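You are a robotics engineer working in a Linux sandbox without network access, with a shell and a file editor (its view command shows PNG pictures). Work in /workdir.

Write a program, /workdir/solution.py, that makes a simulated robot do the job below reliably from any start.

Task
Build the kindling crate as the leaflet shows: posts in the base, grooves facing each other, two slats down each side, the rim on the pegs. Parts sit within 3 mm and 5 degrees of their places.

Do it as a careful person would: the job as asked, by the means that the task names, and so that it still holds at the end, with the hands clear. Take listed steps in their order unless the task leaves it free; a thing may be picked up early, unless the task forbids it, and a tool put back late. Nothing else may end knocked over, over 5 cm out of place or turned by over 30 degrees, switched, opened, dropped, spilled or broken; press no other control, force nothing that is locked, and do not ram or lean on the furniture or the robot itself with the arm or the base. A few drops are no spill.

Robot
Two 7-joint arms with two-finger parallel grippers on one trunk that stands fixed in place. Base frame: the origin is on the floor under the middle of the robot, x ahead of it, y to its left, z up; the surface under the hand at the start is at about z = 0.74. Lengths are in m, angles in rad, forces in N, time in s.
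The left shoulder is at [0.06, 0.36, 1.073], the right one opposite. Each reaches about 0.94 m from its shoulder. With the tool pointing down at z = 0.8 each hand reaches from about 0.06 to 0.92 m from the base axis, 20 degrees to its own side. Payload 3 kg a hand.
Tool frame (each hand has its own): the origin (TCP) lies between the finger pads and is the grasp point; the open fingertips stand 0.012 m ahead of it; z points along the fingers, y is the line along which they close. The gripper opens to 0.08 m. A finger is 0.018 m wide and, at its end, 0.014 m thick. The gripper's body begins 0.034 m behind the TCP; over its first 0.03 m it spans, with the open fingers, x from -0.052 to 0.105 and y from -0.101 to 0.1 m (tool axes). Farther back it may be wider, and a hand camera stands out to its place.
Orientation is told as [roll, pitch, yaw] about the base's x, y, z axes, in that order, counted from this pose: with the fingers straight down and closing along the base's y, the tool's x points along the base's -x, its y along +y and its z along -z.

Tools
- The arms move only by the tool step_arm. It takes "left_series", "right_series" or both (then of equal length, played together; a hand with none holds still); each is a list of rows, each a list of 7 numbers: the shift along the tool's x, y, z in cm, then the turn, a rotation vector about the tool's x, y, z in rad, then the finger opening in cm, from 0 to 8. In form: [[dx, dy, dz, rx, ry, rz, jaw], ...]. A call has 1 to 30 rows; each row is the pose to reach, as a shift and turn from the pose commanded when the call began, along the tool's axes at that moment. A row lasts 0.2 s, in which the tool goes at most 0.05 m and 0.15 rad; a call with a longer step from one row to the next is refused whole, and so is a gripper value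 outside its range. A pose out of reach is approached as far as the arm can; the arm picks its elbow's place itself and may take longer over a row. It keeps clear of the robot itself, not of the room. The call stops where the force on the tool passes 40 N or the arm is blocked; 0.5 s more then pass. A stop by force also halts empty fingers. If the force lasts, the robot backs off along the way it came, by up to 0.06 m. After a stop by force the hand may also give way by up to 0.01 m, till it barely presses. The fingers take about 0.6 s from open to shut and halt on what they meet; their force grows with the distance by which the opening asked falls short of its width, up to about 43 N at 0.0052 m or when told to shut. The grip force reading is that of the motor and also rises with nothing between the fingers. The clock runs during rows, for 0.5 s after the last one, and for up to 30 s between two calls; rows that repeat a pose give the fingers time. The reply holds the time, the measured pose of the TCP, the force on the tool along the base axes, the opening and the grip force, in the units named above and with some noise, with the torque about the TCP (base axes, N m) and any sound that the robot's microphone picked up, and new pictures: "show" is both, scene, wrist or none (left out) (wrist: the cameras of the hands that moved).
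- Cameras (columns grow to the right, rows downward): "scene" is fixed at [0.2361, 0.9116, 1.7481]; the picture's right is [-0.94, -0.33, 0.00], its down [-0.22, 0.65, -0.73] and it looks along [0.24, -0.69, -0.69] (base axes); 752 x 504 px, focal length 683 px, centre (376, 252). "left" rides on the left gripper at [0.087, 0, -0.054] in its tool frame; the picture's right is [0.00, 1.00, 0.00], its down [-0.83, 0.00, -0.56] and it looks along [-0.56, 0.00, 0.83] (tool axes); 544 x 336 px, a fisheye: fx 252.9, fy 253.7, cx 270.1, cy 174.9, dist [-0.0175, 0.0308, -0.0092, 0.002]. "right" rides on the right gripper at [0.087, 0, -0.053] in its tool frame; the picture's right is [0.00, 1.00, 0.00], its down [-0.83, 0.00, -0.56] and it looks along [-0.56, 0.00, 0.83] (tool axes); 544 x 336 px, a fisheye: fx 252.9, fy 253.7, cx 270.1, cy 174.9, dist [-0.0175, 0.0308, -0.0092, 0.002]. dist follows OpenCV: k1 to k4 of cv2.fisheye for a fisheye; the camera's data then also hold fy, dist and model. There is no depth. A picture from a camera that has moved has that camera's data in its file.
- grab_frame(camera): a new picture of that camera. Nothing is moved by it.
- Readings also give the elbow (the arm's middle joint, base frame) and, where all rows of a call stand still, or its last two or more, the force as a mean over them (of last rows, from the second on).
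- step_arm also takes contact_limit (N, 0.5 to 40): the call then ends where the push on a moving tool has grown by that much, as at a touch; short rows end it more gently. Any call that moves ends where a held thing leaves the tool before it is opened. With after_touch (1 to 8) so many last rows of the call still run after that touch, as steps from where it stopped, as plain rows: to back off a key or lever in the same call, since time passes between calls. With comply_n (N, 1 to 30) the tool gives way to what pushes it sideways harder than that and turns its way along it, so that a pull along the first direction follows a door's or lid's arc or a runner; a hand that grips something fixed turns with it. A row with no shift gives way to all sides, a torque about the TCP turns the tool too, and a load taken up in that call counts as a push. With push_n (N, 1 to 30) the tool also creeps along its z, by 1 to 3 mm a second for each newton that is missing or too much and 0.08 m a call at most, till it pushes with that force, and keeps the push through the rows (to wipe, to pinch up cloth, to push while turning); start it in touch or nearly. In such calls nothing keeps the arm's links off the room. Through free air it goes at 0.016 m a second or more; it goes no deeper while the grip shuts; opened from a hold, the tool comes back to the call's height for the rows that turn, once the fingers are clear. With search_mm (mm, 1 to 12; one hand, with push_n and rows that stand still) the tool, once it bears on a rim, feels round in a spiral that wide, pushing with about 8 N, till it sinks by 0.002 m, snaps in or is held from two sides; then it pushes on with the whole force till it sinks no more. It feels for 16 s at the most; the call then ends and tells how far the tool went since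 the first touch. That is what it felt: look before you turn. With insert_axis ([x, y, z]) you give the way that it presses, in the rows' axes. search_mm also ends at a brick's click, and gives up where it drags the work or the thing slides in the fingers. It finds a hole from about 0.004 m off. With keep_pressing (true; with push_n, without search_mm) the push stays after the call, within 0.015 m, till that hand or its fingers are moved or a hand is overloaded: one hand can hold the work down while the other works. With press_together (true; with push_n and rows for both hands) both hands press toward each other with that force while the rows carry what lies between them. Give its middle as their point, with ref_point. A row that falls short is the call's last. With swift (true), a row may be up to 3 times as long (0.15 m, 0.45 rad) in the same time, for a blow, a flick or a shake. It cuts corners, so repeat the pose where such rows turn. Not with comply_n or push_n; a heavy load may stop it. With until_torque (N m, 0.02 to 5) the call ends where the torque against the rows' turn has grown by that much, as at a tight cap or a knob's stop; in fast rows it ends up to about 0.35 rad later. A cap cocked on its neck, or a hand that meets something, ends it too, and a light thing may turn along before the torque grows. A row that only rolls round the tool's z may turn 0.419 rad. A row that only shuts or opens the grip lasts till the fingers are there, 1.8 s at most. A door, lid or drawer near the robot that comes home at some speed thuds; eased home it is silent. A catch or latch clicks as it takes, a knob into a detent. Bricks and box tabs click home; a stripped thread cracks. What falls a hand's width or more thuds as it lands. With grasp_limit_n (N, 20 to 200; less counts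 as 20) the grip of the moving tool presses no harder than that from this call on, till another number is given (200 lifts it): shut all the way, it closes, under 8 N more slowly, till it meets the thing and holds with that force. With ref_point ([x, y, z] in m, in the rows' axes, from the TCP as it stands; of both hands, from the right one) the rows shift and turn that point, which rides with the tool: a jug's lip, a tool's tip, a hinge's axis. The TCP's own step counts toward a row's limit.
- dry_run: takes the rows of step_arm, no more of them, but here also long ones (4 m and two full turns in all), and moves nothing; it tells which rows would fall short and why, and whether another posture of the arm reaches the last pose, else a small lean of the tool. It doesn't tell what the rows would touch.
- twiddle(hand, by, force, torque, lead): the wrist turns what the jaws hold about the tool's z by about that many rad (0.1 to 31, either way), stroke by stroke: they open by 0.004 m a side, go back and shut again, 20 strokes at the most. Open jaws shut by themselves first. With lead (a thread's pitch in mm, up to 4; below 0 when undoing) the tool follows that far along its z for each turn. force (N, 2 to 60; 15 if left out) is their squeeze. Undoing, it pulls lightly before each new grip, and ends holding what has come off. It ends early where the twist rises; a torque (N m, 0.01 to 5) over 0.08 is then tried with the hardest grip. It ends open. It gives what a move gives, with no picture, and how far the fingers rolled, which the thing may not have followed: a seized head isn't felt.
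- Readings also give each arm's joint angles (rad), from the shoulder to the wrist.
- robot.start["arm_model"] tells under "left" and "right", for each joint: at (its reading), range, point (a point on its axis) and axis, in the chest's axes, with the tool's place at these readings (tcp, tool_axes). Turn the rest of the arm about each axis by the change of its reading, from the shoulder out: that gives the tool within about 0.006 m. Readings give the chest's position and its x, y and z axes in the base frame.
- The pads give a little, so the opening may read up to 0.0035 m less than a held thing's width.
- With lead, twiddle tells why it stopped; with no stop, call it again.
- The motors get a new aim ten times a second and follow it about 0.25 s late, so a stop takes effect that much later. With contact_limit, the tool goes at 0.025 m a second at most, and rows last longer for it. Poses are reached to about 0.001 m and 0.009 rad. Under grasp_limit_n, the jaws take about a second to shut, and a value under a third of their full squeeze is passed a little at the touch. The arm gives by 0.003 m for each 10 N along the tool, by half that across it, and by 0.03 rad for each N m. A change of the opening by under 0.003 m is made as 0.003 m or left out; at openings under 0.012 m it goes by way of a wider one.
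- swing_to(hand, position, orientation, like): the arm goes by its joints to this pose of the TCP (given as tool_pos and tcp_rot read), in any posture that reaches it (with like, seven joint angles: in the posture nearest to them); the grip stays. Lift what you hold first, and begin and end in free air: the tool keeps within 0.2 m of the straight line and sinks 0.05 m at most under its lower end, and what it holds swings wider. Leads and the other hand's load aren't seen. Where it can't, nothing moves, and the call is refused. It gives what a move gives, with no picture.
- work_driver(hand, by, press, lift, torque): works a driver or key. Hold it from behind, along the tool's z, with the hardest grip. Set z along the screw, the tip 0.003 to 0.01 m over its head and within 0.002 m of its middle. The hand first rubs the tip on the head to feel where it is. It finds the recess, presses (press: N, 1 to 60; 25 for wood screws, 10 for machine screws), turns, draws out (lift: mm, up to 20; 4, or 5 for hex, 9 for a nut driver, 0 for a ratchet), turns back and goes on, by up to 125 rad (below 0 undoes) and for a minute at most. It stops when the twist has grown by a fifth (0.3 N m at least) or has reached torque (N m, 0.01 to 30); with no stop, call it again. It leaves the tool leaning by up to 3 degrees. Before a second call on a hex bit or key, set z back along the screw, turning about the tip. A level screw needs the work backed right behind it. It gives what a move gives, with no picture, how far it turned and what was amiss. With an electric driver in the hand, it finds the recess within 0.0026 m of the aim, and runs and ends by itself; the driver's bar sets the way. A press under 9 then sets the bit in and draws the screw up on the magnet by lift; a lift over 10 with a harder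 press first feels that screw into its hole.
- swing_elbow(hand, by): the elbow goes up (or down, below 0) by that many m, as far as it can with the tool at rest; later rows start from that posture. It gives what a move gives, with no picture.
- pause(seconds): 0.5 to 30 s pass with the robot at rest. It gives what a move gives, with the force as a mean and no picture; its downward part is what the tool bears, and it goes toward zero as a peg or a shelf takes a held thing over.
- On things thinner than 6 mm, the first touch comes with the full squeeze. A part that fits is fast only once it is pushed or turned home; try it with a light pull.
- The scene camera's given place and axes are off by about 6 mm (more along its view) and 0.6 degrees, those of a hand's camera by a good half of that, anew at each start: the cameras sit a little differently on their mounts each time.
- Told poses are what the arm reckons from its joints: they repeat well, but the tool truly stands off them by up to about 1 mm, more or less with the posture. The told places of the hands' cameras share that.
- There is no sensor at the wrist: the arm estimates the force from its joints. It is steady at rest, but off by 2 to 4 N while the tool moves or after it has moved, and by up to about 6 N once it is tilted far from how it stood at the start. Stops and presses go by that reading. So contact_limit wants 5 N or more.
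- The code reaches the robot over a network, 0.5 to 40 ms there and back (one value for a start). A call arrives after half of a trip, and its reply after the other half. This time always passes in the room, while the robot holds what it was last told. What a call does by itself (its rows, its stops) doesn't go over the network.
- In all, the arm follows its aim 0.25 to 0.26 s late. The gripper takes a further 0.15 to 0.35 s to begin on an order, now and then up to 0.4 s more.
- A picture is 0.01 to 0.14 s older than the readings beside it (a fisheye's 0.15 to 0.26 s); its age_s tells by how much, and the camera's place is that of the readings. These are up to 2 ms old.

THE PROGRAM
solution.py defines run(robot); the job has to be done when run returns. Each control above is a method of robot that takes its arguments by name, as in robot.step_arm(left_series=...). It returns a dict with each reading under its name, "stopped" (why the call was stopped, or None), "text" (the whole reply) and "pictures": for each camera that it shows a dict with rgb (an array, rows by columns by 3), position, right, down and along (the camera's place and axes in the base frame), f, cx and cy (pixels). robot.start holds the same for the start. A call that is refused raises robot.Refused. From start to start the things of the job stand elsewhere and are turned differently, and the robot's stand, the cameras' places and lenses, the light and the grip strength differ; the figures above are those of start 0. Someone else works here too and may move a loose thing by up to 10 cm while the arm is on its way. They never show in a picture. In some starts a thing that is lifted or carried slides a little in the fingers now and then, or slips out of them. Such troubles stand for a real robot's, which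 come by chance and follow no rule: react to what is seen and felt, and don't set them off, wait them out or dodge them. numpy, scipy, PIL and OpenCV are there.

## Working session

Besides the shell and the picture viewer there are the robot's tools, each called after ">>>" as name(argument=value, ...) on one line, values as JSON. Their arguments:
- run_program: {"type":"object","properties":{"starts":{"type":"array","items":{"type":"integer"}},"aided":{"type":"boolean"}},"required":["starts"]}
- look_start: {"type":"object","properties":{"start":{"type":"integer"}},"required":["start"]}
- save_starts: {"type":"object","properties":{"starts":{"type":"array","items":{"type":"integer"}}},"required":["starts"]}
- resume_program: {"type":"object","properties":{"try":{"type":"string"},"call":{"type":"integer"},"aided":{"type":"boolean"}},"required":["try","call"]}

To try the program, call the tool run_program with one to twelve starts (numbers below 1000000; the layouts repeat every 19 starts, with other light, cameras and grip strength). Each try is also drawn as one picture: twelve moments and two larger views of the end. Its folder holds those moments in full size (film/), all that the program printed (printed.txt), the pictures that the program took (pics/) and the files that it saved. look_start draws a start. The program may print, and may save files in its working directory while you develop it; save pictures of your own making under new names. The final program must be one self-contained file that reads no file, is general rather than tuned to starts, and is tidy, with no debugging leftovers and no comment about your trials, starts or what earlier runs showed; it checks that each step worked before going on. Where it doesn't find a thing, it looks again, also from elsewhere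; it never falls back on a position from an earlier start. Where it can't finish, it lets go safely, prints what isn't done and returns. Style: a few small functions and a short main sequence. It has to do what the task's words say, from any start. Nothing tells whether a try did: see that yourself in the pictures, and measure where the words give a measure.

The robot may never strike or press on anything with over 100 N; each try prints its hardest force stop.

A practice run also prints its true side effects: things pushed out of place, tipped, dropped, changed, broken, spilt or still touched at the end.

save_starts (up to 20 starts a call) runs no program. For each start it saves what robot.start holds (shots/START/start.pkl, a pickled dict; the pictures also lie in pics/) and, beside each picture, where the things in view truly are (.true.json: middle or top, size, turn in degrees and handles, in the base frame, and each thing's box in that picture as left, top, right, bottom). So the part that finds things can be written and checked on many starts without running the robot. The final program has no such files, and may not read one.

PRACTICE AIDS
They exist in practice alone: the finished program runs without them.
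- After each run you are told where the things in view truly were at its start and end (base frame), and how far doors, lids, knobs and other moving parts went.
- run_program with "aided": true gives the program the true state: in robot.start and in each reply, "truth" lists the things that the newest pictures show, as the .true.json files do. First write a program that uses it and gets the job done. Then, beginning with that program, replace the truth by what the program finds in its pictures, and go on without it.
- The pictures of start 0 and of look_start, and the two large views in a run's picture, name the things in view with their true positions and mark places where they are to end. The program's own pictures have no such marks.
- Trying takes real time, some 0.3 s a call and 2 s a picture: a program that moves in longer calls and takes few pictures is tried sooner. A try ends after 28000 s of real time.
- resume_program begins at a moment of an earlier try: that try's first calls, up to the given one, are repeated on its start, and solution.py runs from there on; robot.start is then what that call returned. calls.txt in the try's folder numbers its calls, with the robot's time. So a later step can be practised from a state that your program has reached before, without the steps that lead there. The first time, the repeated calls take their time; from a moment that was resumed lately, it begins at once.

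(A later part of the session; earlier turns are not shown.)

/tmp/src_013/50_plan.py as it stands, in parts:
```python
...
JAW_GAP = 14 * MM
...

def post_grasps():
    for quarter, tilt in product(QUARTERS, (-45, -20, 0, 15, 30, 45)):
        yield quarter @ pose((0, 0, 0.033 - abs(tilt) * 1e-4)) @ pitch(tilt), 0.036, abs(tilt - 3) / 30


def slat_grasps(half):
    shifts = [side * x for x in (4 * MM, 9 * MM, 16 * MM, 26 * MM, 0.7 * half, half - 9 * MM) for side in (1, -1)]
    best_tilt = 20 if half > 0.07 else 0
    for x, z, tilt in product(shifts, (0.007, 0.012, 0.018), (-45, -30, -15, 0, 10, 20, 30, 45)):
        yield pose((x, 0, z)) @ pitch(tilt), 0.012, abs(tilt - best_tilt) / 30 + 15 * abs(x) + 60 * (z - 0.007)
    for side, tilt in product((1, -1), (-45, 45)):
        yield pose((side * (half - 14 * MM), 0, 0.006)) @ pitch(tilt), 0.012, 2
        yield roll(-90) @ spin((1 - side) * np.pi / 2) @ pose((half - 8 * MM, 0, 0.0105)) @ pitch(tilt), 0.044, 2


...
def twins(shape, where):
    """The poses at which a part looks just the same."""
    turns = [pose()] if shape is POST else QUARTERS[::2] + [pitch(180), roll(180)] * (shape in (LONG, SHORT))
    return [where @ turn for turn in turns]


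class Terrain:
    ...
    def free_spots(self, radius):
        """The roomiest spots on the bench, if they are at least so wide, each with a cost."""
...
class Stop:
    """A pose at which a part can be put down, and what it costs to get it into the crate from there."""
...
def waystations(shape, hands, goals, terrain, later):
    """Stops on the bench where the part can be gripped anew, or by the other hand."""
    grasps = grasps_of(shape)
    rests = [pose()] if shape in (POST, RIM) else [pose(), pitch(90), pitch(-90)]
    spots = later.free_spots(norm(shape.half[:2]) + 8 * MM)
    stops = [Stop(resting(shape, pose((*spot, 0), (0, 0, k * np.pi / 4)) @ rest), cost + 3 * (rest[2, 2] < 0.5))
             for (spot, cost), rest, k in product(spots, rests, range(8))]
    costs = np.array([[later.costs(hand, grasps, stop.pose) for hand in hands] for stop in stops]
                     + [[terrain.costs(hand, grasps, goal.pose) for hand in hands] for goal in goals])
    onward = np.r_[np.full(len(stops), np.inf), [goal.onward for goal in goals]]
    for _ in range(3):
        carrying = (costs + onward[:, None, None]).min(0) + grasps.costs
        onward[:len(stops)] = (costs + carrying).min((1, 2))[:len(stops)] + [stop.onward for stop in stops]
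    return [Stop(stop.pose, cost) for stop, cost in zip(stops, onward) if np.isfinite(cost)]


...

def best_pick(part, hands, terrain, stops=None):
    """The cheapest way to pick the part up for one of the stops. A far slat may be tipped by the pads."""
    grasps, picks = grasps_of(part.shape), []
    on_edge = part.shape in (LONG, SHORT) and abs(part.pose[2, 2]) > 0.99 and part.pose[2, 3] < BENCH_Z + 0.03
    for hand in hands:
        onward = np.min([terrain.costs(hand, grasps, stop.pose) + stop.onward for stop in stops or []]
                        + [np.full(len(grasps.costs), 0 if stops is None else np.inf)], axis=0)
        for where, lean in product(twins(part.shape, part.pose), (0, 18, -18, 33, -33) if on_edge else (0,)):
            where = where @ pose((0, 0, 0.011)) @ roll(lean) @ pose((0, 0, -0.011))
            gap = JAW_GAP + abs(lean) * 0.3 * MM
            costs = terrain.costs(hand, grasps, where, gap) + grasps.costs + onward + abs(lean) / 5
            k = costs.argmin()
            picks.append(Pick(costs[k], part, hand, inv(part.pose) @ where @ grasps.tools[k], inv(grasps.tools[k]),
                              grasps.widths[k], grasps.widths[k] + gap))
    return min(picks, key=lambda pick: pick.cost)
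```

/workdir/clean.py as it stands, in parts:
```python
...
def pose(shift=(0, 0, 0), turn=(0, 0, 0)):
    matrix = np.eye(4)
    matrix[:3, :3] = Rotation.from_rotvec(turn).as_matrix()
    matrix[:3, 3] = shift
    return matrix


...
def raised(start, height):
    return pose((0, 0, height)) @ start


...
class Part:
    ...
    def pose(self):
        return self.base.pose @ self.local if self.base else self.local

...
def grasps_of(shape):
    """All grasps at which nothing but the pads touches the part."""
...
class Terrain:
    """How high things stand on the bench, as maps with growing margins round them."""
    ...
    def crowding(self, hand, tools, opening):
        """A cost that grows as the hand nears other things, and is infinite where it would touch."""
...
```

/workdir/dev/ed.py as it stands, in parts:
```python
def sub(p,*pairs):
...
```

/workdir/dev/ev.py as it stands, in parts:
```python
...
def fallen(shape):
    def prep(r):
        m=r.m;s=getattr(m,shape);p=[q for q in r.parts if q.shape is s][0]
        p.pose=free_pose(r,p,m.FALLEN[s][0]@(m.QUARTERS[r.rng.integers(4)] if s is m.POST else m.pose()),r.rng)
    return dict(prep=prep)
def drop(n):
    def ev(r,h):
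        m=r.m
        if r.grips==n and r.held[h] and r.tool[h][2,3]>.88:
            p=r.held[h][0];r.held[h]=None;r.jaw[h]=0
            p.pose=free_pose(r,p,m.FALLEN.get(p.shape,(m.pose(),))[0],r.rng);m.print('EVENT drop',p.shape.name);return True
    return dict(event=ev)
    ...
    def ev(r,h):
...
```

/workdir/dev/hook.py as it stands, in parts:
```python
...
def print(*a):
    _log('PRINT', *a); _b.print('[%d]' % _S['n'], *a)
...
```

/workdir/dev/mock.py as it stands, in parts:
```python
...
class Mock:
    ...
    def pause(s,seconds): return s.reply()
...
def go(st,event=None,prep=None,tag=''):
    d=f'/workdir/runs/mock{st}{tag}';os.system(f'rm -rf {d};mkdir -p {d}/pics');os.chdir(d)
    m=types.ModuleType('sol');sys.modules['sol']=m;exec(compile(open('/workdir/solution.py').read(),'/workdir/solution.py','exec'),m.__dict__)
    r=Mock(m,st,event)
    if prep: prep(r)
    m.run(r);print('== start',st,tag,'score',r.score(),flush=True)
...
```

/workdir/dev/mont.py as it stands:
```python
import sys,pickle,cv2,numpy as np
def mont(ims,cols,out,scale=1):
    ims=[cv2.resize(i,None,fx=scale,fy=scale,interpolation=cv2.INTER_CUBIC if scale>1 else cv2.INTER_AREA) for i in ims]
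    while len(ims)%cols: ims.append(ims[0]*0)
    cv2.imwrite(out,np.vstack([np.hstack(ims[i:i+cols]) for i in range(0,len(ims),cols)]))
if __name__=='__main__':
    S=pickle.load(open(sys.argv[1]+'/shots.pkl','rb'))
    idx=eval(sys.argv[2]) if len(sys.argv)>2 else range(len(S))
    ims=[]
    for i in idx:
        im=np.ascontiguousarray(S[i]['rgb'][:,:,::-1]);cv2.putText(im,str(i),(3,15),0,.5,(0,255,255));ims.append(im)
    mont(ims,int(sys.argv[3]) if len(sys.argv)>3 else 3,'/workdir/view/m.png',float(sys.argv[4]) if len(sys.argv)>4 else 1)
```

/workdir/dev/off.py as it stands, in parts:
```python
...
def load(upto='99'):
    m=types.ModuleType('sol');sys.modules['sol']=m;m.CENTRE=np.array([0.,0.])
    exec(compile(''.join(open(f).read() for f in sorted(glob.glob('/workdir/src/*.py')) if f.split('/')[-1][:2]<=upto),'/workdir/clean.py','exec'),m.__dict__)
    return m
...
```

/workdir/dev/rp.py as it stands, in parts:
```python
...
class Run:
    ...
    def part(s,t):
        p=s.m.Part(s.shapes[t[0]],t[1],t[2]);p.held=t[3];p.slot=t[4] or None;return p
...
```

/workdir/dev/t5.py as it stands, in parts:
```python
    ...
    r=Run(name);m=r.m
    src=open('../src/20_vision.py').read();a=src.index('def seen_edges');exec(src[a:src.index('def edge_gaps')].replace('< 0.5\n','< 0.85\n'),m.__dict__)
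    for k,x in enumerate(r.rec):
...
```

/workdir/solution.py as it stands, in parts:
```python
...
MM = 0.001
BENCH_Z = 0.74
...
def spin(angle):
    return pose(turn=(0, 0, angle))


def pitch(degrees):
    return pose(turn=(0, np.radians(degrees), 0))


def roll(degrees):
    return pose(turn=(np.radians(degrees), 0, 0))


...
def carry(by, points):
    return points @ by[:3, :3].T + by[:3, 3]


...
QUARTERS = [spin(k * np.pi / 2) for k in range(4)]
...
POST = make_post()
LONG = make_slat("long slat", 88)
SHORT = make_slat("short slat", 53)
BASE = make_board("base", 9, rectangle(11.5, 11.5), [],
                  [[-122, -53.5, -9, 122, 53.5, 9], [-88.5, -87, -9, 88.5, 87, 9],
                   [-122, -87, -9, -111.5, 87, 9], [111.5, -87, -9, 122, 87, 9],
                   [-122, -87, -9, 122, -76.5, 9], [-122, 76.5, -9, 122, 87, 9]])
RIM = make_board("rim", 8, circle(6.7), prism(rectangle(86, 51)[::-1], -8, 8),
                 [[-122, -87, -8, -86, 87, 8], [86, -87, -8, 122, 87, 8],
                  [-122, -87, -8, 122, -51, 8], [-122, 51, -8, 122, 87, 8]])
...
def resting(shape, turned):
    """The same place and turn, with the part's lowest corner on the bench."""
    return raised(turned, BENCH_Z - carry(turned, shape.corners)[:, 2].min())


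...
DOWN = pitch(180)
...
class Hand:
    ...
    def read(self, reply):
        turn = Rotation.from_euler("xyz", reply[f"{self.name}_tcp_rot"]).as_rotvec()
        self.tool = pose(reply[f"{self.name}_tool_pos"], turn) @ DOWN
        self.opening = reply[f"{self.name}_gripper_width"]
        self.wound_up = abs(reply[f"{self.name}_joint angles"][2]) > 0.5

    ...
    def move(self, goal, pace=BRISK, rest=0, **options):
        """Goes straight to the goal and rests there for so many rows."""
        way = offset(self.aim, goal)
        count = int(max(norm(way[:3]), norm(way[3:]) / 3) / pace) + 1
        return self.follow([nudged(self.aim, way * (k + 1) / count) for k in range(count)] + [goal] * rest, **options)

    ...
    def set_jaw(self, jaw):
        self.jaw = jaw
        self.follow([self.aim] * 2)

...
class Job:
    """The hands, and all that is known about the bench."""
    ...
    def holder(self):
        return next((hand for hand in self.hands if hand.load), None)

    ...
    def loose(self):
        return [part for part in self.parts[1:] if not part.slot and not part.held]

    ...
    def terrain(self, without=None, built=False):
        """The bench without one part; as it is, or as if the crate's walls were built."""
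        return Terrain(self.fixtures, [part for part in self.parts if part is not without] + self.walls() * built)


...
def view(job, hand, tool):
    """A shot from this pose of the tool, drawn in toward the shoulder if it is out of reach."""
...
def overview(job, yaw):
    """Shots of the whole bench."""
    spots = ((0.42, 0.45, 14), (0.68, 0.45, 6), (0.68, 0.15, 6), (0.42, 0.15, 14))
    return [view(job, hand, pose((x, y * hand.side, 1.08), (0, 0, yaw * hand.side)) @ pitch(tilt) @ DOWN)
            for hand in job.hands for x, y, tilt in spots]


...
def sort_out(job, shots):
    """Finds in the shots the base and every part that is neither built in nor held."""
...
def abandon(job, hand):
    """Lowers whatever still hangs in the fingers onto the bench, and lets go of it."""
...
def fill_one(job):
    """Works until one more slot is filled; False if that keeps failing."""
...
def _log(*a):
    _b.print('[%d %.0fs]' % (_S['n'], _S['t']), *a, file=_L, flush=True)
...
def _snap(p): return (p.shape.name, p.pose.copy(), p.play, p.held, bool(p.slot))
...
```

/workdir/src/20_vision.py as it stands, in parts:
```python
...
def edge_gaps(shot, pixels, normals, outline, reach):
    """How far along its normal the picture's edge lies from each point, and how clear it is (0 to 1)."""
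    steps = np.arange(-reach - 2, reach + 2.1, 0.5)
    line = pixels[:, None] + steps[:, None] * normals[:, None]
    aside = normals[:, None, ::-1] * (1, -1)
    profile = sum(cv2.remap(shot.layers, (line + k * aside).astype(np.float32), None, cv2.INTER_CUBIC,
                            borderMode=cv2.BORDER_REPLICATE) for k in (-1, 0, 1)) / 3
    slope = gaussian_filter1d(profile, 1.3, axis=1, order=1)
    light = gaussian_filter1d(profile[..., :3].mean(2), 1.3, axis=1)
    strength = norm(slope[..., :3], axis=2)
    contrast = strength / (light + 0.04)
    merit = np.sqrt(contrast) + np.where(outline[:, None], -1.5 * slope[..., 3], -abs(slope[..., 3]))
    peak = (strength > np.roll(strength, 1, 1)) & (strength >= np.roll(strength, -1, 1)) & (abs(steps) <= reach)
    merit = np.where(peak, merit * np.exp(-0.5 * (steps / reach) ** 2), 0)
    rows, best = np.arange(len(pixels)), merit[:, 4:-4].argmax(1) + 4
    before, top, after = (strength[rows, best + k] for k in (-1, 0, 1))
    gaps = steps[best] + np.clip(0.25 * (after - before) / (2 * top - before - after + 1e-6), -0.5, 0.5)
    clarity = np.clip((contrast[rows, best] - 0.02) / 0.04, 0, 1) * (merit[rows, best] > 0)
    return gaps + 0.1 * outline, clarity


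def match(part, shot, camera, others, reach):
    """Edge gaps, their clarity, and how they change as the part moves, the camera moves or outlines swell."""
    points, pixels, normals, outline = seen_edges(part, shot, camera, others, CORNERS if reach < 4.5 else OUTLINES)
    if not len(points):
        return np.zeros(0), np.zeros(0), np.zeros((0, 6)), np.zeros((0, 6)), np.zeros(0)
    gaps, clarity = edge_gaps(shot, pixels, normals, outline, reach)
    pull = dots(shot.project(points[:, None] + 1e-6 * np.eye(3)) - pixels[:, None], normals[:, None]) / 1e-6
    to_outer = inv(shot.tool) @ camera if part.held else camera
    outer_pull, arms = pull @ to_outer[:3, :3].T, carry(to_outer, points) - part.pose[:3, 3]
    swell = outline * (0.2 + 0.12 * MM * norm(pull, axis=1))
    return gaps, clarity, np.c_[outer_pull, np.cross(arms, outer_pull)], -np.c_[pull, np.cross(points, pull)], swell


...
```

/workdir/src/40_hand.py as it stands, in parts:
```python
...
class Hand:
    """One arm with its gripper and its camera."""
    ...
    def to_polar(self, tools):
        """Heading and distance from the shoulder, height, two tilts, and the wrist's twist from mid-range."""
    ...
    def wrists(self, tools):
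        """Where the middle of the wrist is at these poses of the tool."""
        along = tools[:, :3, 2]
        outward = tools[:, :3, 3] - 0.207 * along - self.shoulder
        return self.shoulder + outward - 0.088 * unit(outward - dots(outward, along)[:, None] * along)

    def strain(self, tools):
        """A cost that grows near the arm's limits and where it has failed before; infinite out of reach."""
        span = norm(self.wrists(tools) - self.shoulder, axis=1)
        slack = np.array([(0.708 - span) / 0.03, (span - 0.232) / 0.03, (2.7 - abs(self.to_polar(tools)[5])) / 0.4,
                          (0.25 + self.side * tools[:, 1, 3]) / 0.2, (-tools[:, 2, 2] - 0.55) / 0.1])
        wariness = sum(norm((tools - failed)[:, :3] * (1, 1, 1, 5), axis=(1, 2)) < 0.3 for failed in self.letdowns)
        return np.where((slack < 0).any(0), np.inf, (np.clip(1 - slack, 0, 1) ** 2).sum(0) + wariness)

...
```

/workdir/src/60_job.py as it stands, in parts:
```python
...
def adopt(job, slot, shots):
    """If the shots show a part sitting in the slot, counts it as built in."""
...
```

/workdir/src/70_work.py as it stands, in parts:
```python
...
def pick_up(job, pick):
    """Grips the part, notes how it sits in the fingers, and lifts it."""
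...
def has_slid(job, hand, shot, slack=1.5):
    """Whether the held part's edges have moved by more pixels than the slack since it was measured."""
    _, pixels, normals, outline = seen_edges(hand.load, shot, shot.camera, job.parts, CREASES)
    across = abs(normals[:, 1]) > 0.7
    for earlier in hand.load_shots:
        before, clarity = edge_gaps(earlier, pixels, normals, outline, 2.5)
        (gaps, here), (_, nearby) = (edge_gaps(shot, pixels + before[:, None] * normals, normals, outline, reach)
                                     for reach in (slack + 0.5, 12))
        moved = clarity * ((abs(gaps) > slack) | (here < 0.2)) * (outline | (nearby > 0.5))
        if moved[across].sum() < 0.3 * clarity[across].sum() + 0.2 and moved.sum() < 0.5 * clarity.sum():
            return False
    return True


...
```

```bash
cd /workdir/dev && export OMP_NUM_THREADS=1 && grep "==" /tmp/ev1.txt | tail -15; cat > lp.py <<'E'
from rp import *
r=Run('018_start24');m=r.m
rec=[x for x in r.rec if x['kind']=='stock'][-1]
parts=[r.part(o) for o in rec['others']]
class R: start=pickle.load(open('/workdir/shots/0/start.pkl','rb'))
hands=[m.Hand(R,'left',1),m.Hand(R,'right',-1)]
p=[q for q in parts if q.shape is m.POST and q.pose[2,3]<.77][0]
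T=m.Terrain(rec['fixtures'].astype(np.float32),[q for q in parts if q is not p])
g=m.grasps_of(m.POST);tools=p.pose@g.tools
print(len(g.tools))
for t,c in zip(tools,g.costs):
    if t[2,2]<-.3: print(t[:3,2],t[:3,0],hands[0].strain(t[None]),hands[0].strain(m.raised(t,.14)[None]),hands[0].to_polar(t),T.crowding(hands[0],t[None],.05), np.linalg.norm(hands[0].wrists(t[None])-hands[0].shoulder))
E
python lp.py; grep -A8 "adopt.*False" ../runs/018_start28/log.txt | cut -c1-160 | head; grep -c "adopt.*True" ../runs/018_start28/log.txt; grep -h "adopt#" ../runs/018*/log.txt | awk '{print $5}' | sort | head -12 | xargs;  grep -h "crate#" ../runs/018*/log.txt | grep -o "hits [0-9./]*" | sort | head -8 | xargs
```

```text
== start 1 _fallenSHORT score 11
== start 2 _fallenSHORT score 11
== start 3 _fallenSHORT score 11
== start 4 _drop4 score 13
== start 5 _drop4 score 3
== start 9 _drop4 score 13
== start 4 _drop7 score 11
== start 5 _drop7 score 13
== start 9 _drop7 score 11
== start 10 _shove1 score 13
== start 11 _shove1 score 13
== start 10 _shove6 score 13
== start 11 _shove6 score 13
== start 10 _shove13 score 13
== start 11 _shove13 score 13
24
[-0.58 -0.64 -0.5 ] [ 0.33  0.37 -0.87] [inf] [inf] [ 0.28  0.46  0.76 -0.56  0.89 -1.8 ] [inf] 0.5813470024985318
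[-0.47 -0.52 -0.71] [ 0.47  0.53 -0.71] [0.] [0.] [ 0.28  0.45  0.76 -0.42  0.66 -1.79] [inf] 0.5286301934335185
[-0.47 -0.52 -0.71] [-0.47 -0.53  0.71] [0.] [0.] [ 0.28  0.45  0.76 -0.42  0.66  1.35] [inf] 0.5286301934335184
[-0.63 -0.7  -0.34] [-0.23 -0.25  0.94] [inf] [inf] [ 0.28  0.46  0.76 -0.65  1.04  1.34] [inf] 0.6142369769449525
[271 527s]   adopt#84 False 0.28 [ 0.   0.3 -0.  -0.1 -0.2 -3.7]
[271 527s] PRINT Trying again: a long slat does not sit in its place.
[271 527s] TAKE STOCK from shot 80
[290 567s]   adopt#112 True 0.85 [ 0.8 -0.2  0.7 -1.8 -0.3  2.4]
[290 567s]     base (0.5590 0.1229 0.7490 | 0.0 -0.0 86.4) 
[290 567s]     rim (0.7297 0.4682 0.7482 | -0.0 -0.0 114.6) 
[290 567s]     long slat (0.4753 -0.2102 0.7619 | -0.0 -0.0 91.8) 
[290 567s]     long slat (0.5288 -0.2310 0.7618 | -0.0 -0.0 81.0) 
[290 567s]     short slat (0.5836 -0.1973 0.7618 | -0.0 0.0 93.6) 
13
0.28 0.70 0.72 0.73 0.74 0.74 0.75 0.75 0.76 0.77 0.77 0.77
hits 0.55/217 hits 0.61/191 hits 0.64/362 hits 0.66/165 hits 0.67/414 hits 0.68/387 hits 0.70/173 hits 0.70/276
```

View /workdir/runs/018_start28/film.png

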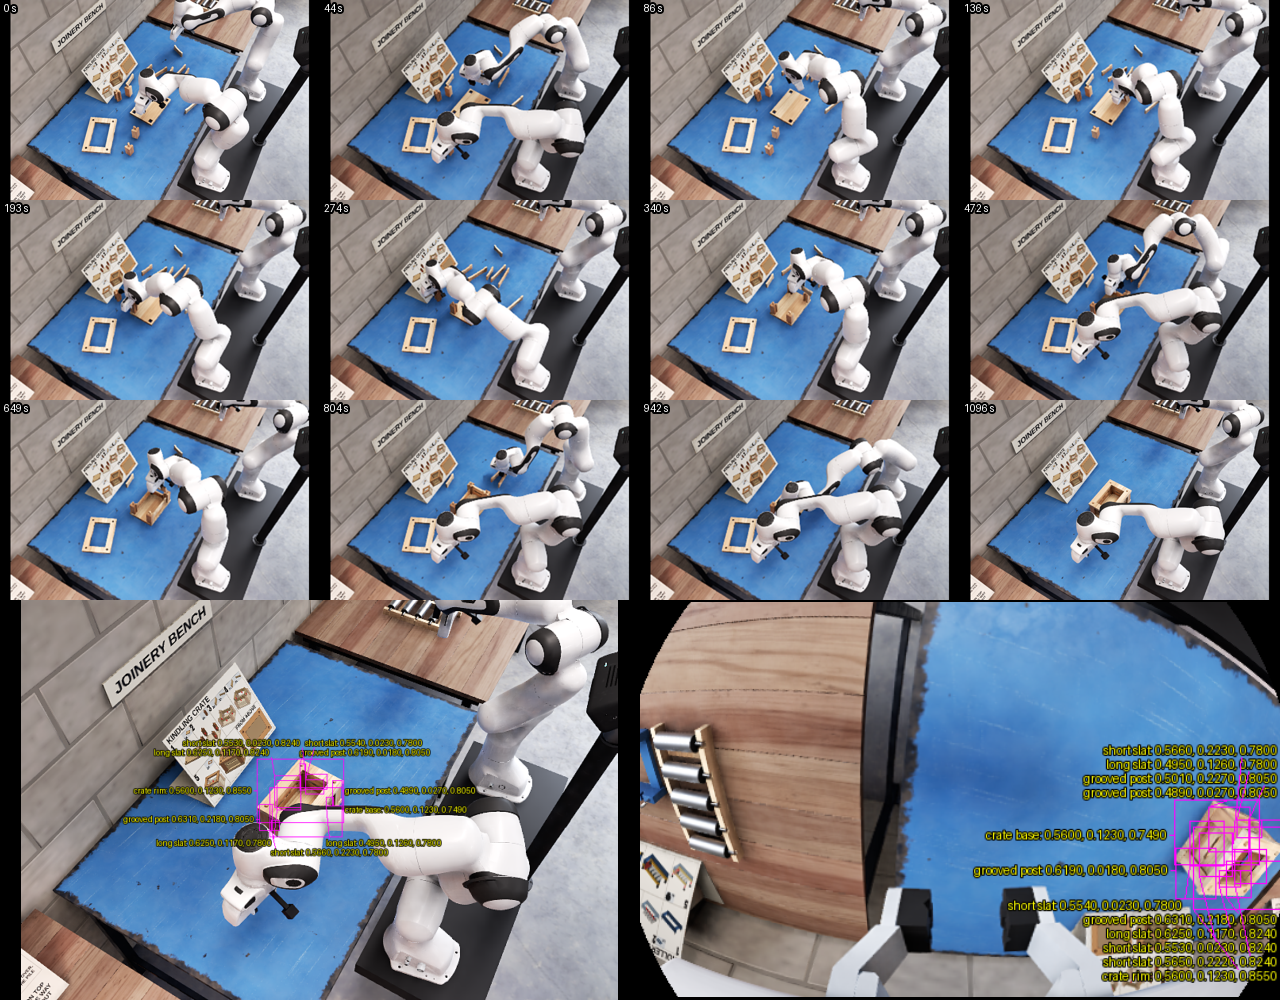

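```bash
cd /workdir/dev && python - <<'E'
from ed import sub
sub('src/20_vision.py',
'''    steps = np.arange(-reach - 2''','''    if not len(pixels):
        return np.zeros((2, 0))
    steps = np.arange(-reach - 2''',
'''    if not len(points):
        return np.zeros(0), np.zeros(0), np.zeros((0, 6)), np.zeros((0, 6)), np.zeros(0)
''','')
sub('src/70_work.py','moved.sum() < 0.5 * clarity.sum()','moved.sum() <= 0.5 * clarity.sum()')
sub('src/50_plan.py',
('def post_grasps','def slat_grasps'),'''def post_grasps():
    """Grasps from the peg's end, and across a post that lies."""
    for quarter, tilt in product(QUARTERS, (-45, -20, 0, 15, 30, 45, 53)):
        yield quarter @ pose((0, 0, 0.033 - abs(tilt) * 1e-4)) @ pitch(tilt), 0.036, abs(tilt - 3) / 30
    for quarter, z, tilt in product(QUARTERS, (-0.03, 0, 0.025), (60, 90, 120, -60, -90, -120)):
        yield quarter @ pose((0, 0, z)) @ pitch(tilt), 0.036, abs(abs(tilt) - 90) / 40 + 15 * abs(z)


''',
'''def slat_grasps(half):
''','''def slat_grasps(half):
    """Grasps from the upper edge; then those that take a flat slat, by way of its end, back onto its edge."""
''',
'''        yield roll(-90) @ spin((1 - side) * np.pi / 2) @ pose((half - 8 * MM, 0, 0.0105)) @ pitch(tilt), 0.044, 2
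''','''    for quarter, (x, width), tilt in product(QUARTERS[::2], ((0, 0.032), (half - 8 * MM, 0.044)), (-45, -20, 0, 20, 45)):
        yield roll(-90) @ quarter @ pose((x, 0, 0.0085 + abs(tilt) * 5e-5)) @ pitch(tilt), width, abs(tilt) / 30 + 9 * x
''',
('    rests = [pose()] if shape','    costs = np.array([[later'),'''    rests = {POST: [pitch(90) @ quarter for quarter in QUARTERS], RIM: []}.get(shape, [pitch(90), pitch(-90), roll(90)])
    stops = []
    for rest in (pose(), *rests):
        radius = norm(carry(rest, shape.corners)[:, :2], axis=1).max() + 8 * MM
        stops += [Stop(resting(shape, pose((*spot, 0), (0, 0, k * np.pi / 4)) @ rest), cost + 3 * (rest[2, 2] < 0.5))
                  for (spot, cost), k in product(later.free_spots(radius), range(8))]
''',
'''def best_pick(part, hands, terrain, stops=None):
    """The cheapest way to pick the part up for one of the stops. A far slat may be tipped by the pads."""
''','''def tippings(shape, where):
    """The poses into which the closing pads can tip a part about its length, each with the angle."""
    yield where, 0
    if shape is POST and abs(where[2, 2]) < 0.5:
        yield from ((where @ spin(np.radians(lean)), abs(lean)) for lean in (20, -20))
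    if shape in (LONG, SHORT) and where[2, 2] > 0.99:
        pivot = pose((0, 0, 0.011))
        yield from ((where @ pivot @ roll(lean) @ inv(pivot), abs(lean)) for lean in (18, -18, 33, -33))


def best_pick(part, hands, terrain, stops=None):
    """The cheapest way to pick the part up for one of the stops."""
''',
'''    on_edge = part.shape in (LONG, SHORT) and abs(part.pose[2, 2]) > 0.99 and part.pose[2, 3] < BENCH_Z + 0.03
''','',
('        for where, lean in product(twins','            k = costs.argmin()'),'''        for where, lean in (tipped for twin in twins(part.shape, part.pose) for tipped in tippings(part.shape, twin)):
            gap = JAW_GAP + min(lean * 0.4, 10) * MM
            costs = terrain.costs(hand, grasps, where, gap) + grasps.costs + onward + lean / 5
''')
E
cd ..; cat > dev/e5.py <<'E'


def _drop(job, shape, xy, rng):
    picks = [best_pick(p, job.hands, job.terrain(p)) for p in job.loose() if p.shape is shape and abs(p.pose[2, 2]) > .99]
    pick = min(picks, key=lambda k: k.cost)
    if not np.isfinite(pick.cost): return
    pick_up(job, pick); h = pick.hand
    view(job, h, pose((*xy, 0.85), (0, 0, rng.uniform(-1, 1))) @ pitch(rng.choice([0, 10]) + 15 * (shape is RIM)) @ DOWN)
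    _log('DROP', shape.name, h.tool[:3, 3])
    h.jaw = h.opening + 0.004
    a = rng.uniform(0, 6.3)
    try: h.move(pose((.08 * np.cos(a), .08 * np.sin(a), 0)) @ h.aim, rng.uniform(.008, .02))
    except Setback: pass
    job.parts.remove(h.load); h.load = None; h.set_jaw(.06)
    h.read(h.robot.pause(seconds=1.5))
    shots = overview(job, 0) + overview(job, -1.2)
    _S['quiet'] = True; sort_out(job, shots); _S['quiet'] = False
    _REC.append(dict(kind='drop', n=_S['n'], shots=[(s.id, s.hand.mount) for s in shots], others=[_snap(o) for o in job.parts]))

def _run(robot):
    job = Job(robot); rng = np.random.default_rng(int(robot.start['pictures']['scene']['position'][0] * 1e4) % 9973)
    for _ in range(rng.integers(1, 3)): fill_one(job)
    for shape, over in ((POST, BASE), (POST, [RIM, LONG, SHORT][rng.integers(3)]), ([LONG, SHORT][rng.integers(2)], [BASE, LONG][rng.integers(2)]), (RIM, BASE)):
        try:
            t = max((p for p in job.parts if p.shape is over), key=lambda p: p.pose[1, 3] - p.pose[0, 3])
            _drop(job, shape, t.pose[:2, 3] + rng.uniform(-1, 1, 2) * (.09 if over in (BASE, RIM) else .03), rng)
        except (Setback, ValueError) as e:
            print('skip', e)
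            if job.holder(): abandon(job, job.holder())
E
./build.sh && cp solution.py /tmp/sol_dev.py && sed -i "s#open('/workdir/solution.py').read()#open(os.environ.get('SOL','/workdir/solution.py')).read()#" dev/mock.py && export OMP_NUM_THREADS=1 SOL=/tmp/sol_dev.py PYTHONWARNINGS=ignore
(nohup sh -c "python dev/ev.py 'fallen(\"POST\")' 0 1 2 3; python dev/ev.py 'fallen(\"LONG\")' 0 1 2 3; python dev/ev.py 'fallen(\"SHORT\")' 0 1 2 3; python dev/ev.py 'drop(4)' 4 5 9; python dev/ev.py 'drop(7)' 4 5 9" > /tmp/ev1.txt 2>&1 &) ; ./build.sh dev/e5.py
```

```text
1394 clean.py
1394 clean.py
```

>>> run_program(starts=[40,41,42,48,49,51,52,54], aided=true)

```text
start 40: the program ran to its end; ended at 628 s after 303 calls; force stops 0; side effects: kc rim was dropped, not set down; kc post2 was dropped, not set down; kc post1 was dropped, not set down; picture: runs/019_start40/film.png
truly, at the start (base frame, m): crate base middle [0.616, 0.085, 0.749], turned -93.0 degrees; grooved post middle [0.581, 0.287, 0.803], turned 4.0 degrees; grooved post middle [0.413, 0.156, 0.803], turned 146.0 degrees; grooved post middle [0.465, 0.327, 0.803], turned 134.0 degrees; grooved post middle [0.519, 0.418, 0.803], turned -116.0 degrees; long slat middle [0.511, -0.179, 0.762], turned -91.0 degrees; long slat middle [0.407, -0.04, 0.762], turned -62.0 degrees; long slat middle [0.605, -0.202, 0.762], turned -77.0 degrees; long slat middle [0.801, 0.078, 0.762], turned 50.0 degrees; short slat middle [0.707, -0.23, 0.762], turned 66.0 degrees; short slat middle [0.824, -0.046, 0.762], turned -161.0 degrees; short slat middle [0.81, -0.141, 0.762], turned -136.0 degrees; short slat middle [0.69, -0.404, 0.762], turned 22.0 degrees; crate rim middle [0.764,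 0.395, 0.748], turned -54.0 degrees
truly, at the end (base frame, m): crate base middle [0.616, 0.085, 0.749], turned -93.0 degrees; grooved post middle [0.538, 0.044, 0.821], turned 18.0 degrees; grooved post middle [0.325, 0.019, 0.758], turned -158.0 degrees; grooved post middle [0.676, -0.018, 0.805], turned 87.0 degrees; grooved post middle [0.519, 0.418, 0.803], turned -116.0 degrees; long slat middle [0.511, -0.181, 0.762], turned -90.0 degrees; long slat middle [0.407, -0.04, 0.762], turned -62.0 degrees; long slat middle [0.605, -0.202, 0.762], turned -77.0 degrees; long slat middle [0.801, 0.078, 0.762], turned 50.0 degrees; short slat middle [0.58, -0.068, 0.757], turned 62.0 degrees; short slat middle [0.824, -0.046, 0.762], turned -161.0 degrees; short slat middle [0.81, -0.141, 0.762], turned -136.0 degrees; short slat middle [0.69, -0.404, 0.762], turned 22.0 degrees; crate rim middle [0.547, 0.069, 0.766], turned 24.0 degrees
calls 303 pics 104 real 714 cpu 63 seated 1

start 41: the program ran to its end; ended at 691 s after 334 calls; force stops 0; side effects: none; picture: runs/019_start41/film.png
truly, at the start (base frame, m): crate base middle [0.65, -0.059, 0.749], turned 148.0 degrees; grooved post middle [0.455, 0.101, 0.803], turned 75.0 degrees; grooved post middle [0.401, -0.068, 0.803], turned 85.0 degrees; grooved post middle [0.434, 0.368, 0.803], turned 81.0 degrees; grooved post middle [0.358, 0.223, 0.803], turned 93.0 degrees; long slat middle [0.323, -0.159, 0.762], turned -91.0 degrees; long slat middle [0.537, -0.358, 0.762], turned -111.0 degrees; long slat middle [0.459, -0.2, 0.762], turned 88.0 degrees; long slat middle [0.611, -0.42, 0.762], turned 93.0 degrees; short slat middle [0.918, -0.307, 0.762], turned 17.0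 degrees; short slat middle [0.687, -0.285, 0.762], turned -94.0 degrees; short slat middle [0.785, -0.296, 0.762], turned -6.0 degrees; short slat middle [0.843, -0.41, 0.762], turned -71.0 degrees; crate rim middle [0.672, 0.248, 0.748], turned -88.0 degrees
truly, at the end (base frame, m): crate base middle [0.65, -0.059, 0.749], turned 148.0 degrees; grooved post middle [0.599, 0.049, 0.805], turned -122.0 degrees; grooved post middle [0.701, -0.167, 0.805], turned 58.0 degrees; grooved post middle [0.533, -0.051, 0.776], turned -83.0 degrees; grooved post middle [0.831, 0.049, 0.758], turned 83.0 degrees; long slat middle [0.323, -0.159, 0.762], turned -91.0 degrees; long slat middle [0.537, -0.358, 0.762], turned -111.0 degrees; long slat middle [0.459, -0.2, 0.762], turned 88.0 degrees; long slat middle [0.611, -0.42, 0.762], turned 93.0 degrees; short slat middle [0.918, -0.307, 0.762], turned 17.0 degrees; short slat middle [0.687, -0.285, 0.762], turned -94.0 degrees; short slat middle [0.356, -0.098, 0.746], turned -95.0 degrees; short slat middle [0.843, -0.41, 0.762], turned -71.0 degrees; crate rim middle [0.727, -0.061, 0.814], turned 40.0 degrees
calls 334 pics 112 real 858 cpu 61 seated 2

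start 42: the program ran to its end; ended at 668 s after 327 calls; force stops 0; side effects: kc rim was dropped, not set down; kc post4 was dropped, not set down; kc post3 was dropped, not set down; picture: runs/019_start42/film.png
truly, at the start (base frame, m): crate base middle [0.708, 0.112, 0.749], turned 7.0 degrees; grooved post middle [0.535, -0.023, 0.803], turned -125.0 degrees; grooved post middle [0.498, 0.167, 0.803], turned -102.0 degrees; grooved post middle [0.489, 0.284, 0.803], turned 115.0 degrees; grooved post middle [0.623, 0.298, 0.803], turned 46.0 degrees; long slat middle [0.745, -0.089, 0.762], turned -165.0 degrees; long slat middle [0.606, -0.287, 0.762], turned -85.0 degrees; long slat middle [0.698, -0.147, 0.762], turned -1.0 degrees; long slat middle [0.712, -0.297, 0.762], turned -77.0 degrees; short slat middle [0.892, -0.25, 0.762], turned -179.0 degrees; short slat middle [0.554, -0.256, 0.762], turned -92.0 degrees; short slat middle [0.444, -0.224, 0.762], turned -123.0 degrees; short slat middle [0.804, -0.469, 0.762], turned -86.0 degrees; crate rim middle [0.826, 0.41, 0.748], turned -75.0 degrees
truly, at the end (base frame, m): crate base middle [0.708, 0.112, 0.749], turned 7.0 degrees; grooved post middle [0.613, 0.035, 0.806], turned 7.0 degrees; grooved post middle [0.601, 0.165, 0.805], turned -83.0 degrees; grooved post middle [0.495, -0.098, 0.758], turned -31.0 degrees; grooved post middle [0.664, 0.083, 0.803], turned -62.0 degrees; long slat middle [0.755, -0.113, 0.752], turned -168.0 degrees; long slat middle [0.606, -0.287, 0.762], turned -85.0 degrees; long slat middle [0.698, -0.164, 0.746], turned -1.0 degrees; long slat middle [0.734, 0.001, 0.746], turned -171.0 degrees; short slat middle [0.892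, -0.25, 0.762], turned -179.0 degrees; short slat middle [0.554, -0.256, 0.762], turned -92.0 degrees; short slat middle [0.444, -0.224, 0.762], turned -123.0 degrees; short slat middle [0.804, -0.469, 0.762], turned -86.0 degrees; crate rim middle [0.774, 0.176, 0.766], turned -55.0 degrees
calls 327 pics 112 real 754 cpu 64 seated 2

start 48: the program ran to its end; ended at 623 s after 311 calls; force stops 0; side effects: none; picture: runs/019_start48/film.png
truly, at the start (base frame, m): crate base middle [0.609, 0.091, 0.749], turned -90.0 degrees; grooved post middle [0.599, 0.3, 0.803], turned -31.0 degrees; grooved post middle [0.589, 0.515, 0.803], turned -141.0 degrees; grooved post middle [0.801, 0.229, 0.803], turned -179.0 degrees; grooved post middle [0.443, 0.184, 0.803], turned 114.0 degrees; long slat middle [0.385, -0.057, 0.762], turned -32.0 degrees; long slat middle [0.809, -0.327, 0.762], turned -159.0 degrees; long slat middle [0.493, -0.226, 0.762], turned 139.0 degrees; long slat middle [0.812, 0.089, 0.762], turned -93.0 degrees; short slat middle [0.721, -0.09, 0.762], turned 1.0 degrees; short slat middle [0.761, 0.127, 0.762], turned 86.0 degrees; short slat middle [0.534, -0.097, 0.762], turned 12.0 degrees; short slat middle [0.685, -0.14, 0.762], turned 177.0 degrees; crate rim middle [0.788, 0.463, 0.748], turned 70.0 degrees
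truly, at the end (base frame, m): crate base middle [0.608, 0.092, 0.749], turned -90.0 degrees; grooved post middle [0.722, 0.09, 0.758], turned -3.0 degrees; grooved post middle [0.541, 0.575, 0.758], turned -141.0 degrees; grooved post middle [0.543, -0.008, 0.805], turned -1.0 degrees; grooved post middle [0.673, -0.008, 0.805], turned 90.0 degrees; long slat middle [0.415, -0.107, 0.762], turned 137.0 degrees; long slat middle [0.809, -0.327, 0.762], turned -159.0 degrees; long slat middle [0.493, -0.226, 0.762], turned 139.0 degrees; long slat middle [0.812, 0.089, 0.762], turned -93.0 degrees; short slat middle [0.721, -0.09, 0.762], turned 1.0 degrees; short slat middle [0.426, 0.333, 0.762], turned -135.0 degrees; short slat middle [0.534, -0.097, 0.762], turned 12.0 degrees; short slat middle [0.685, -0.14, 0.762], turned 177.0 degrees; crate rim middle [0.553, 0.108, 0.766], turned 3.0 degrees
[194] skip stopped in row 4 (left hand): the held thing left the tool; the commanded pose is now the measured one
calls 311 pics 101 real 702 cpu 46 seated 2

start 49: the program ran to its end; ended at 705 s after 338 calls; force stops 0; side effects: none; picture: runs/019_start49/film.png
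truly, at the start (base frame, m): crate base middle [0.583, -0.041, 0.749], turned -90.0 degrees; grooved post middle [0.552, 0.134, 0.803], turned -7.0 degrees; grooved post middle [0.452, 0.011, 0.803], turned -85.0 degrees; grooved post middle [0.426, 0.107, 0.803], turned 180.0 degrees; grooved post middle [0.518, 0.233, 0.803], turned 167.0 degrees; long slat middle [0.611, -0.329, 0.762], turned -69.0 degrees; long slat middle [0.764, -0.487, 0.762], turned 95.0 degrees; long slat middle [0.468, -0.325, 0.762], turned -30.0 degrees; long slat middle [0.729, 0.017, 0.762], turned 113.0 degrees; short slat middle [0.831, -0.227, 0.762], turned 122.0 degrees; short slat middle [0.825, -0.097, 0.762], turned -89.0 degrees; short slat middle [0.908, -0.384, 0.762], turned -56.0 degrees; short slat middle [0.734, -0.273, 0.762], turned -111.0 degrees; crate rim middle [0.752, 0.277, 0.748], turned 90.0 degrees
truly, at the end (base frame, m): crate base middle [0.583, -0.041, 0.749], turned -90.0 degrees; grooved post middle [0.517, 0.059, 0.805], turned -90.0 degrees; grooved post middle [0.445, -0.043, 0.758], turned -2.0 degrees; grooved post middle [0.867, 0.109, 0.758], turned 98.0 degrees; grooved post middle [0.648, 0.06, 0.805], turned -180.0 degrees; long slat middle [0.699, -0.057, 0.776], turned -154.0 degrees; long slat middle [0.764, -0.487, 0.762], turned 95.0 degrees; long slat middle [0.468, -0.325, 0.762], turned -30.0 degrees; long slat middle [0.733, 0.018, 0.762], turned 116.0 degrees; short slat middle [0.831, -0.227, 0.762], turned 122.0 degrees; short slat middle [0.825, -0.097, 0.762], turned -89.0 degrees; short slat middle [0.908, -0.384, 0.762], turned -56.0 degrees; short slat middle [0.734, -0.273, 0.762], turned -111.0 degrees; crate rim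 middle [0.644, 0.083, 0.812], turned 169.0 degrees
calls 338 pics 112 real 833 cpu 63 seated 2

start 51: the program ran to its end; ended at 709 s after 334 calls; force stops 0; side effects: none; picture: runs/019_start51/film.png
truly, at the start (base frame, m): crate base middle [0.617, 0.005, 0.749], turned -99.0 degrees; grooved post middle [0.472, 0.012, 0.803], turned 4.0 degrees; grooved post middle [0.425, 0.123, 0.803], turned -124.0 degrees; grooved post middle [0.489, 0.335, 0.803], turned -172.0 degrees; grooved post middle [0.525, 0.507, 0.803], turned -166.0 degrees; long slat middle [0.377, -0.067, 0.762], turned -89.0 degrees; long slat middle [0.752, -0.466, 0.762], turned -12.0 degrees; long slat middle [0.575, -0.296, 0.762], turned 131.0 degrees; long slat middle [0.77, 0.033, 0.762], turned 85.0 degrees; short slat middle [0.863, -0.267, 0.762], turned -73.0 degrees; short slat middle [0.722, -0.2, 0.762], turned -5.0 degrees; short slat middle [0.705, -0.323, 0.762], turned 158.0 degrees; short slat middle [0.409, -0.251, 0.762], turned 55.0 degrees; crate rim middle [0.809, 0.334, 0.748], turned -9.0 degrees
truly, at the end (base frame, m): crate base middle [0.618, 0.004, 0.749], turned -99.0 degrees; grooved post middle [0.57, 0.113, 0.805], turned -100.0 degrees; grooved post middle [0.699, 0.092, 0.805], turned 171.0 degrees; grooved post middle [0.65, -0.074, 0.776], turned 57.0 degrees; grooved post middle [0.377, 0.078, 0.758], turned 45.0 degrees; long slat middle [0.551, -0.002, 0.77], turned -174.0 degrees; long slat middle [0.752, -0.466, 0.762], turned -12.0 degrees; long slat middle [0.575, -0.296, 0.762], turned 131.0 degrees; long slat middle [0.77, 0.033, 0.762], turned 85.0 degrees; short slat middle [0.863, -0.267, 0.762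], turned -73.0 degrees; short slat middle [0.722, -0.2, 0.762], turned -5.0 degrees; short slat middle [0.705, -0.323, 0.762], turned 158.0 degrees; short slat middle [0.409, -0.251, 0.762], turned 55.0 degrees; crate rim middle [0.564, -0.033, 0.789], turned -149.0 degrees
calls 334 pics 112 real 851 cpu 72 seated 2

start 52: the program ran to its end; ended at 617 s after 300 calls; force stops 0; side effects: kc post4 was dropped, not set down; kc post3 was dropped, not set down; kc rim was dropped, not set down; picture: runs/019_start52/film.png
truly, at the start (base frame, m): crate base middle [0.434, 0.066, 0.749], turned -170.0 degrees; grooved post middle [0.65, 0.05, 0.803], turned -11.0 degrees; grooved post middle [0.338, 0.453, 0.803], turned -110.0 degrees; grooved post middle [0.443, 0.212, 0.803], turned -91.0 degrees; grooved post middle [0.381, 0.276, 0.803], turned -90.0 degrees; long slat middle [0.583, -0.21, 0.762], turned -88.0 degrees; long slat middle [0.366, -0.212, 0.762], turned -68.0 degrees; long slat middle [0.626, -0.283, 0.762], turned 91.0 degrees; long slat middle [0.737, 0.147, 0.762], turned 81.0 degrees; short slat middle [0.804, -0.02, 0.762], turned 58.0 degrees; short slat middle [0.734, -0.247, 0.762], turned -170.0 degrees; short slat middle [0.655, -0.102, 0.762], turned -104.0 degrees; short slat middle [0.806, -0.337, 0.762], turned 171.0 degrees; crate rim middle [0.624, 0.387, 0.748], turned -99.0 degrees
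truly, at the end (base frame, m): crate base middle [0.434, 0.066, 0.749], turned -170.0 degrees; grooved post middle [0.324, 0.114, 0.805], turned -80.0 degrees; grooved post middle [0.338, 0.453, 0.803], turned -110.0 degrees; grooved post middle [0.504, 0.144, 0.821], turned -45.0 degrees; grooved post middle [0.618, 0.37, 0.758], turned 159.0 degrees; long slat middle [0.583, -0.21, 0.762], turned -88.0 degrees; long slat middle [0.366, -0.212, 0.762], turned -68.0 degrees; long slat middle [0.626, -0.283, 0.762], turned 91.0 degrees; long slat middle [0.548, -0.021, 0.754], turned -169.0 degrees; short slat middle [0.804, -0.02, 0.762], turned 58.0 degrees; short slat middle [0.734, -0.247, 0.762], turned -170.0 degrees; short slat middle [0.655, -0.102, 0.762], turned -104.0 degrees; short slat middle [0.806, -0.337, 0.762], turned 171.0 degrees; crate rim middle [0.307, 0.107, 0.763], turned 134.0 degrees
calls 300 pics 104 real 744 cpu 65 seated 1

start 54: the program ran to its end; ended at 649 s after 323 calls; force stops 0; side effects: none; picture: runs/019_start54/film.png
truly, at the start (base frame, m): crate base middle [0.627, 0.123, 0.749], turned 171.0 degrees; grooved post middle [0.502, 0.574, 0.803], turned -74.0 degrees; grooved post middle [0.397, 0.34, 0.803], turned -26.0 degrees; grooved post middle [0.371, 0.249, 0.803], turned 69.0 degrees; grooved post middle [0.31, 0.377, 0.803], turned -120.0 degrees; long slat middle [0.457, -0.264, 0.762], turned -22.0 degrees; long slat middle [0.627, -0.098, 0.762], turned 82.0 degrees; long slat middle [0.765, -0.186, 0.762], turned 178.0 degrees; long slat middle [0.41, 0.062, 0.762], turned 66.0 degrees; short slat middle [0.7, -0.336, 0.762], turned 50.0 degrees; short slat middle [0.795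, 0.187, 0.762], turned 98.0 degrees; short slat middle [0.764, -0.105, 0.762], turned -79.0 degrees; short slat middle [0.673, -0.246, 0.762], turned 160.0 degrees; crate rim middle [0.699, 0.445, 0.748], turned 56.0 degrees; leaflet middle [0.994, 0.081, 0.873], turned -84.0 degrees
truly, at the end (base frame, m): crate base middle [0.628, 0.124, 0.749], turned 172.0 degrees; grooved post middle [0.538, 0.203, 0.805], turned -98.0 degrees; grooved post middle [0.678, 0.1, 0.821], turned -14.0 degrees; grooved post middle [0.717, 0.045, 0.805], turned 82.0 degrees; grooved post middle [0.628, 0.29, 0.758], turned -93.0 degrees; long slat middle [0.457, -0.264, 0.762], turned -22.0 degrees; long slat middle [0.625, -0.099, 0.762], turned 82.0 degrees; long slat middle [0.765, -0.186, 0.762], turned 178.0 degrees; long slat middle [0.644, 0.189, 0.764], turned 139.0 degrees; short slat middle [0.7, -0.336, 0.762], turned 50.0 degrees; short slat middle [0.795, 0.187, 0.762], turned 98.0 degrees; short slat middle [0.764, -0.105, 0.762], turned -79.0 degrees; short slat middle [0.673, -0.246, 0.762], turned 160.0 degrees; crate rim middle [0.624, -0.044, 0.783], turned -19.0 degrees
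calls 323 pics 112 real 843 cpu 71 seated 2
```

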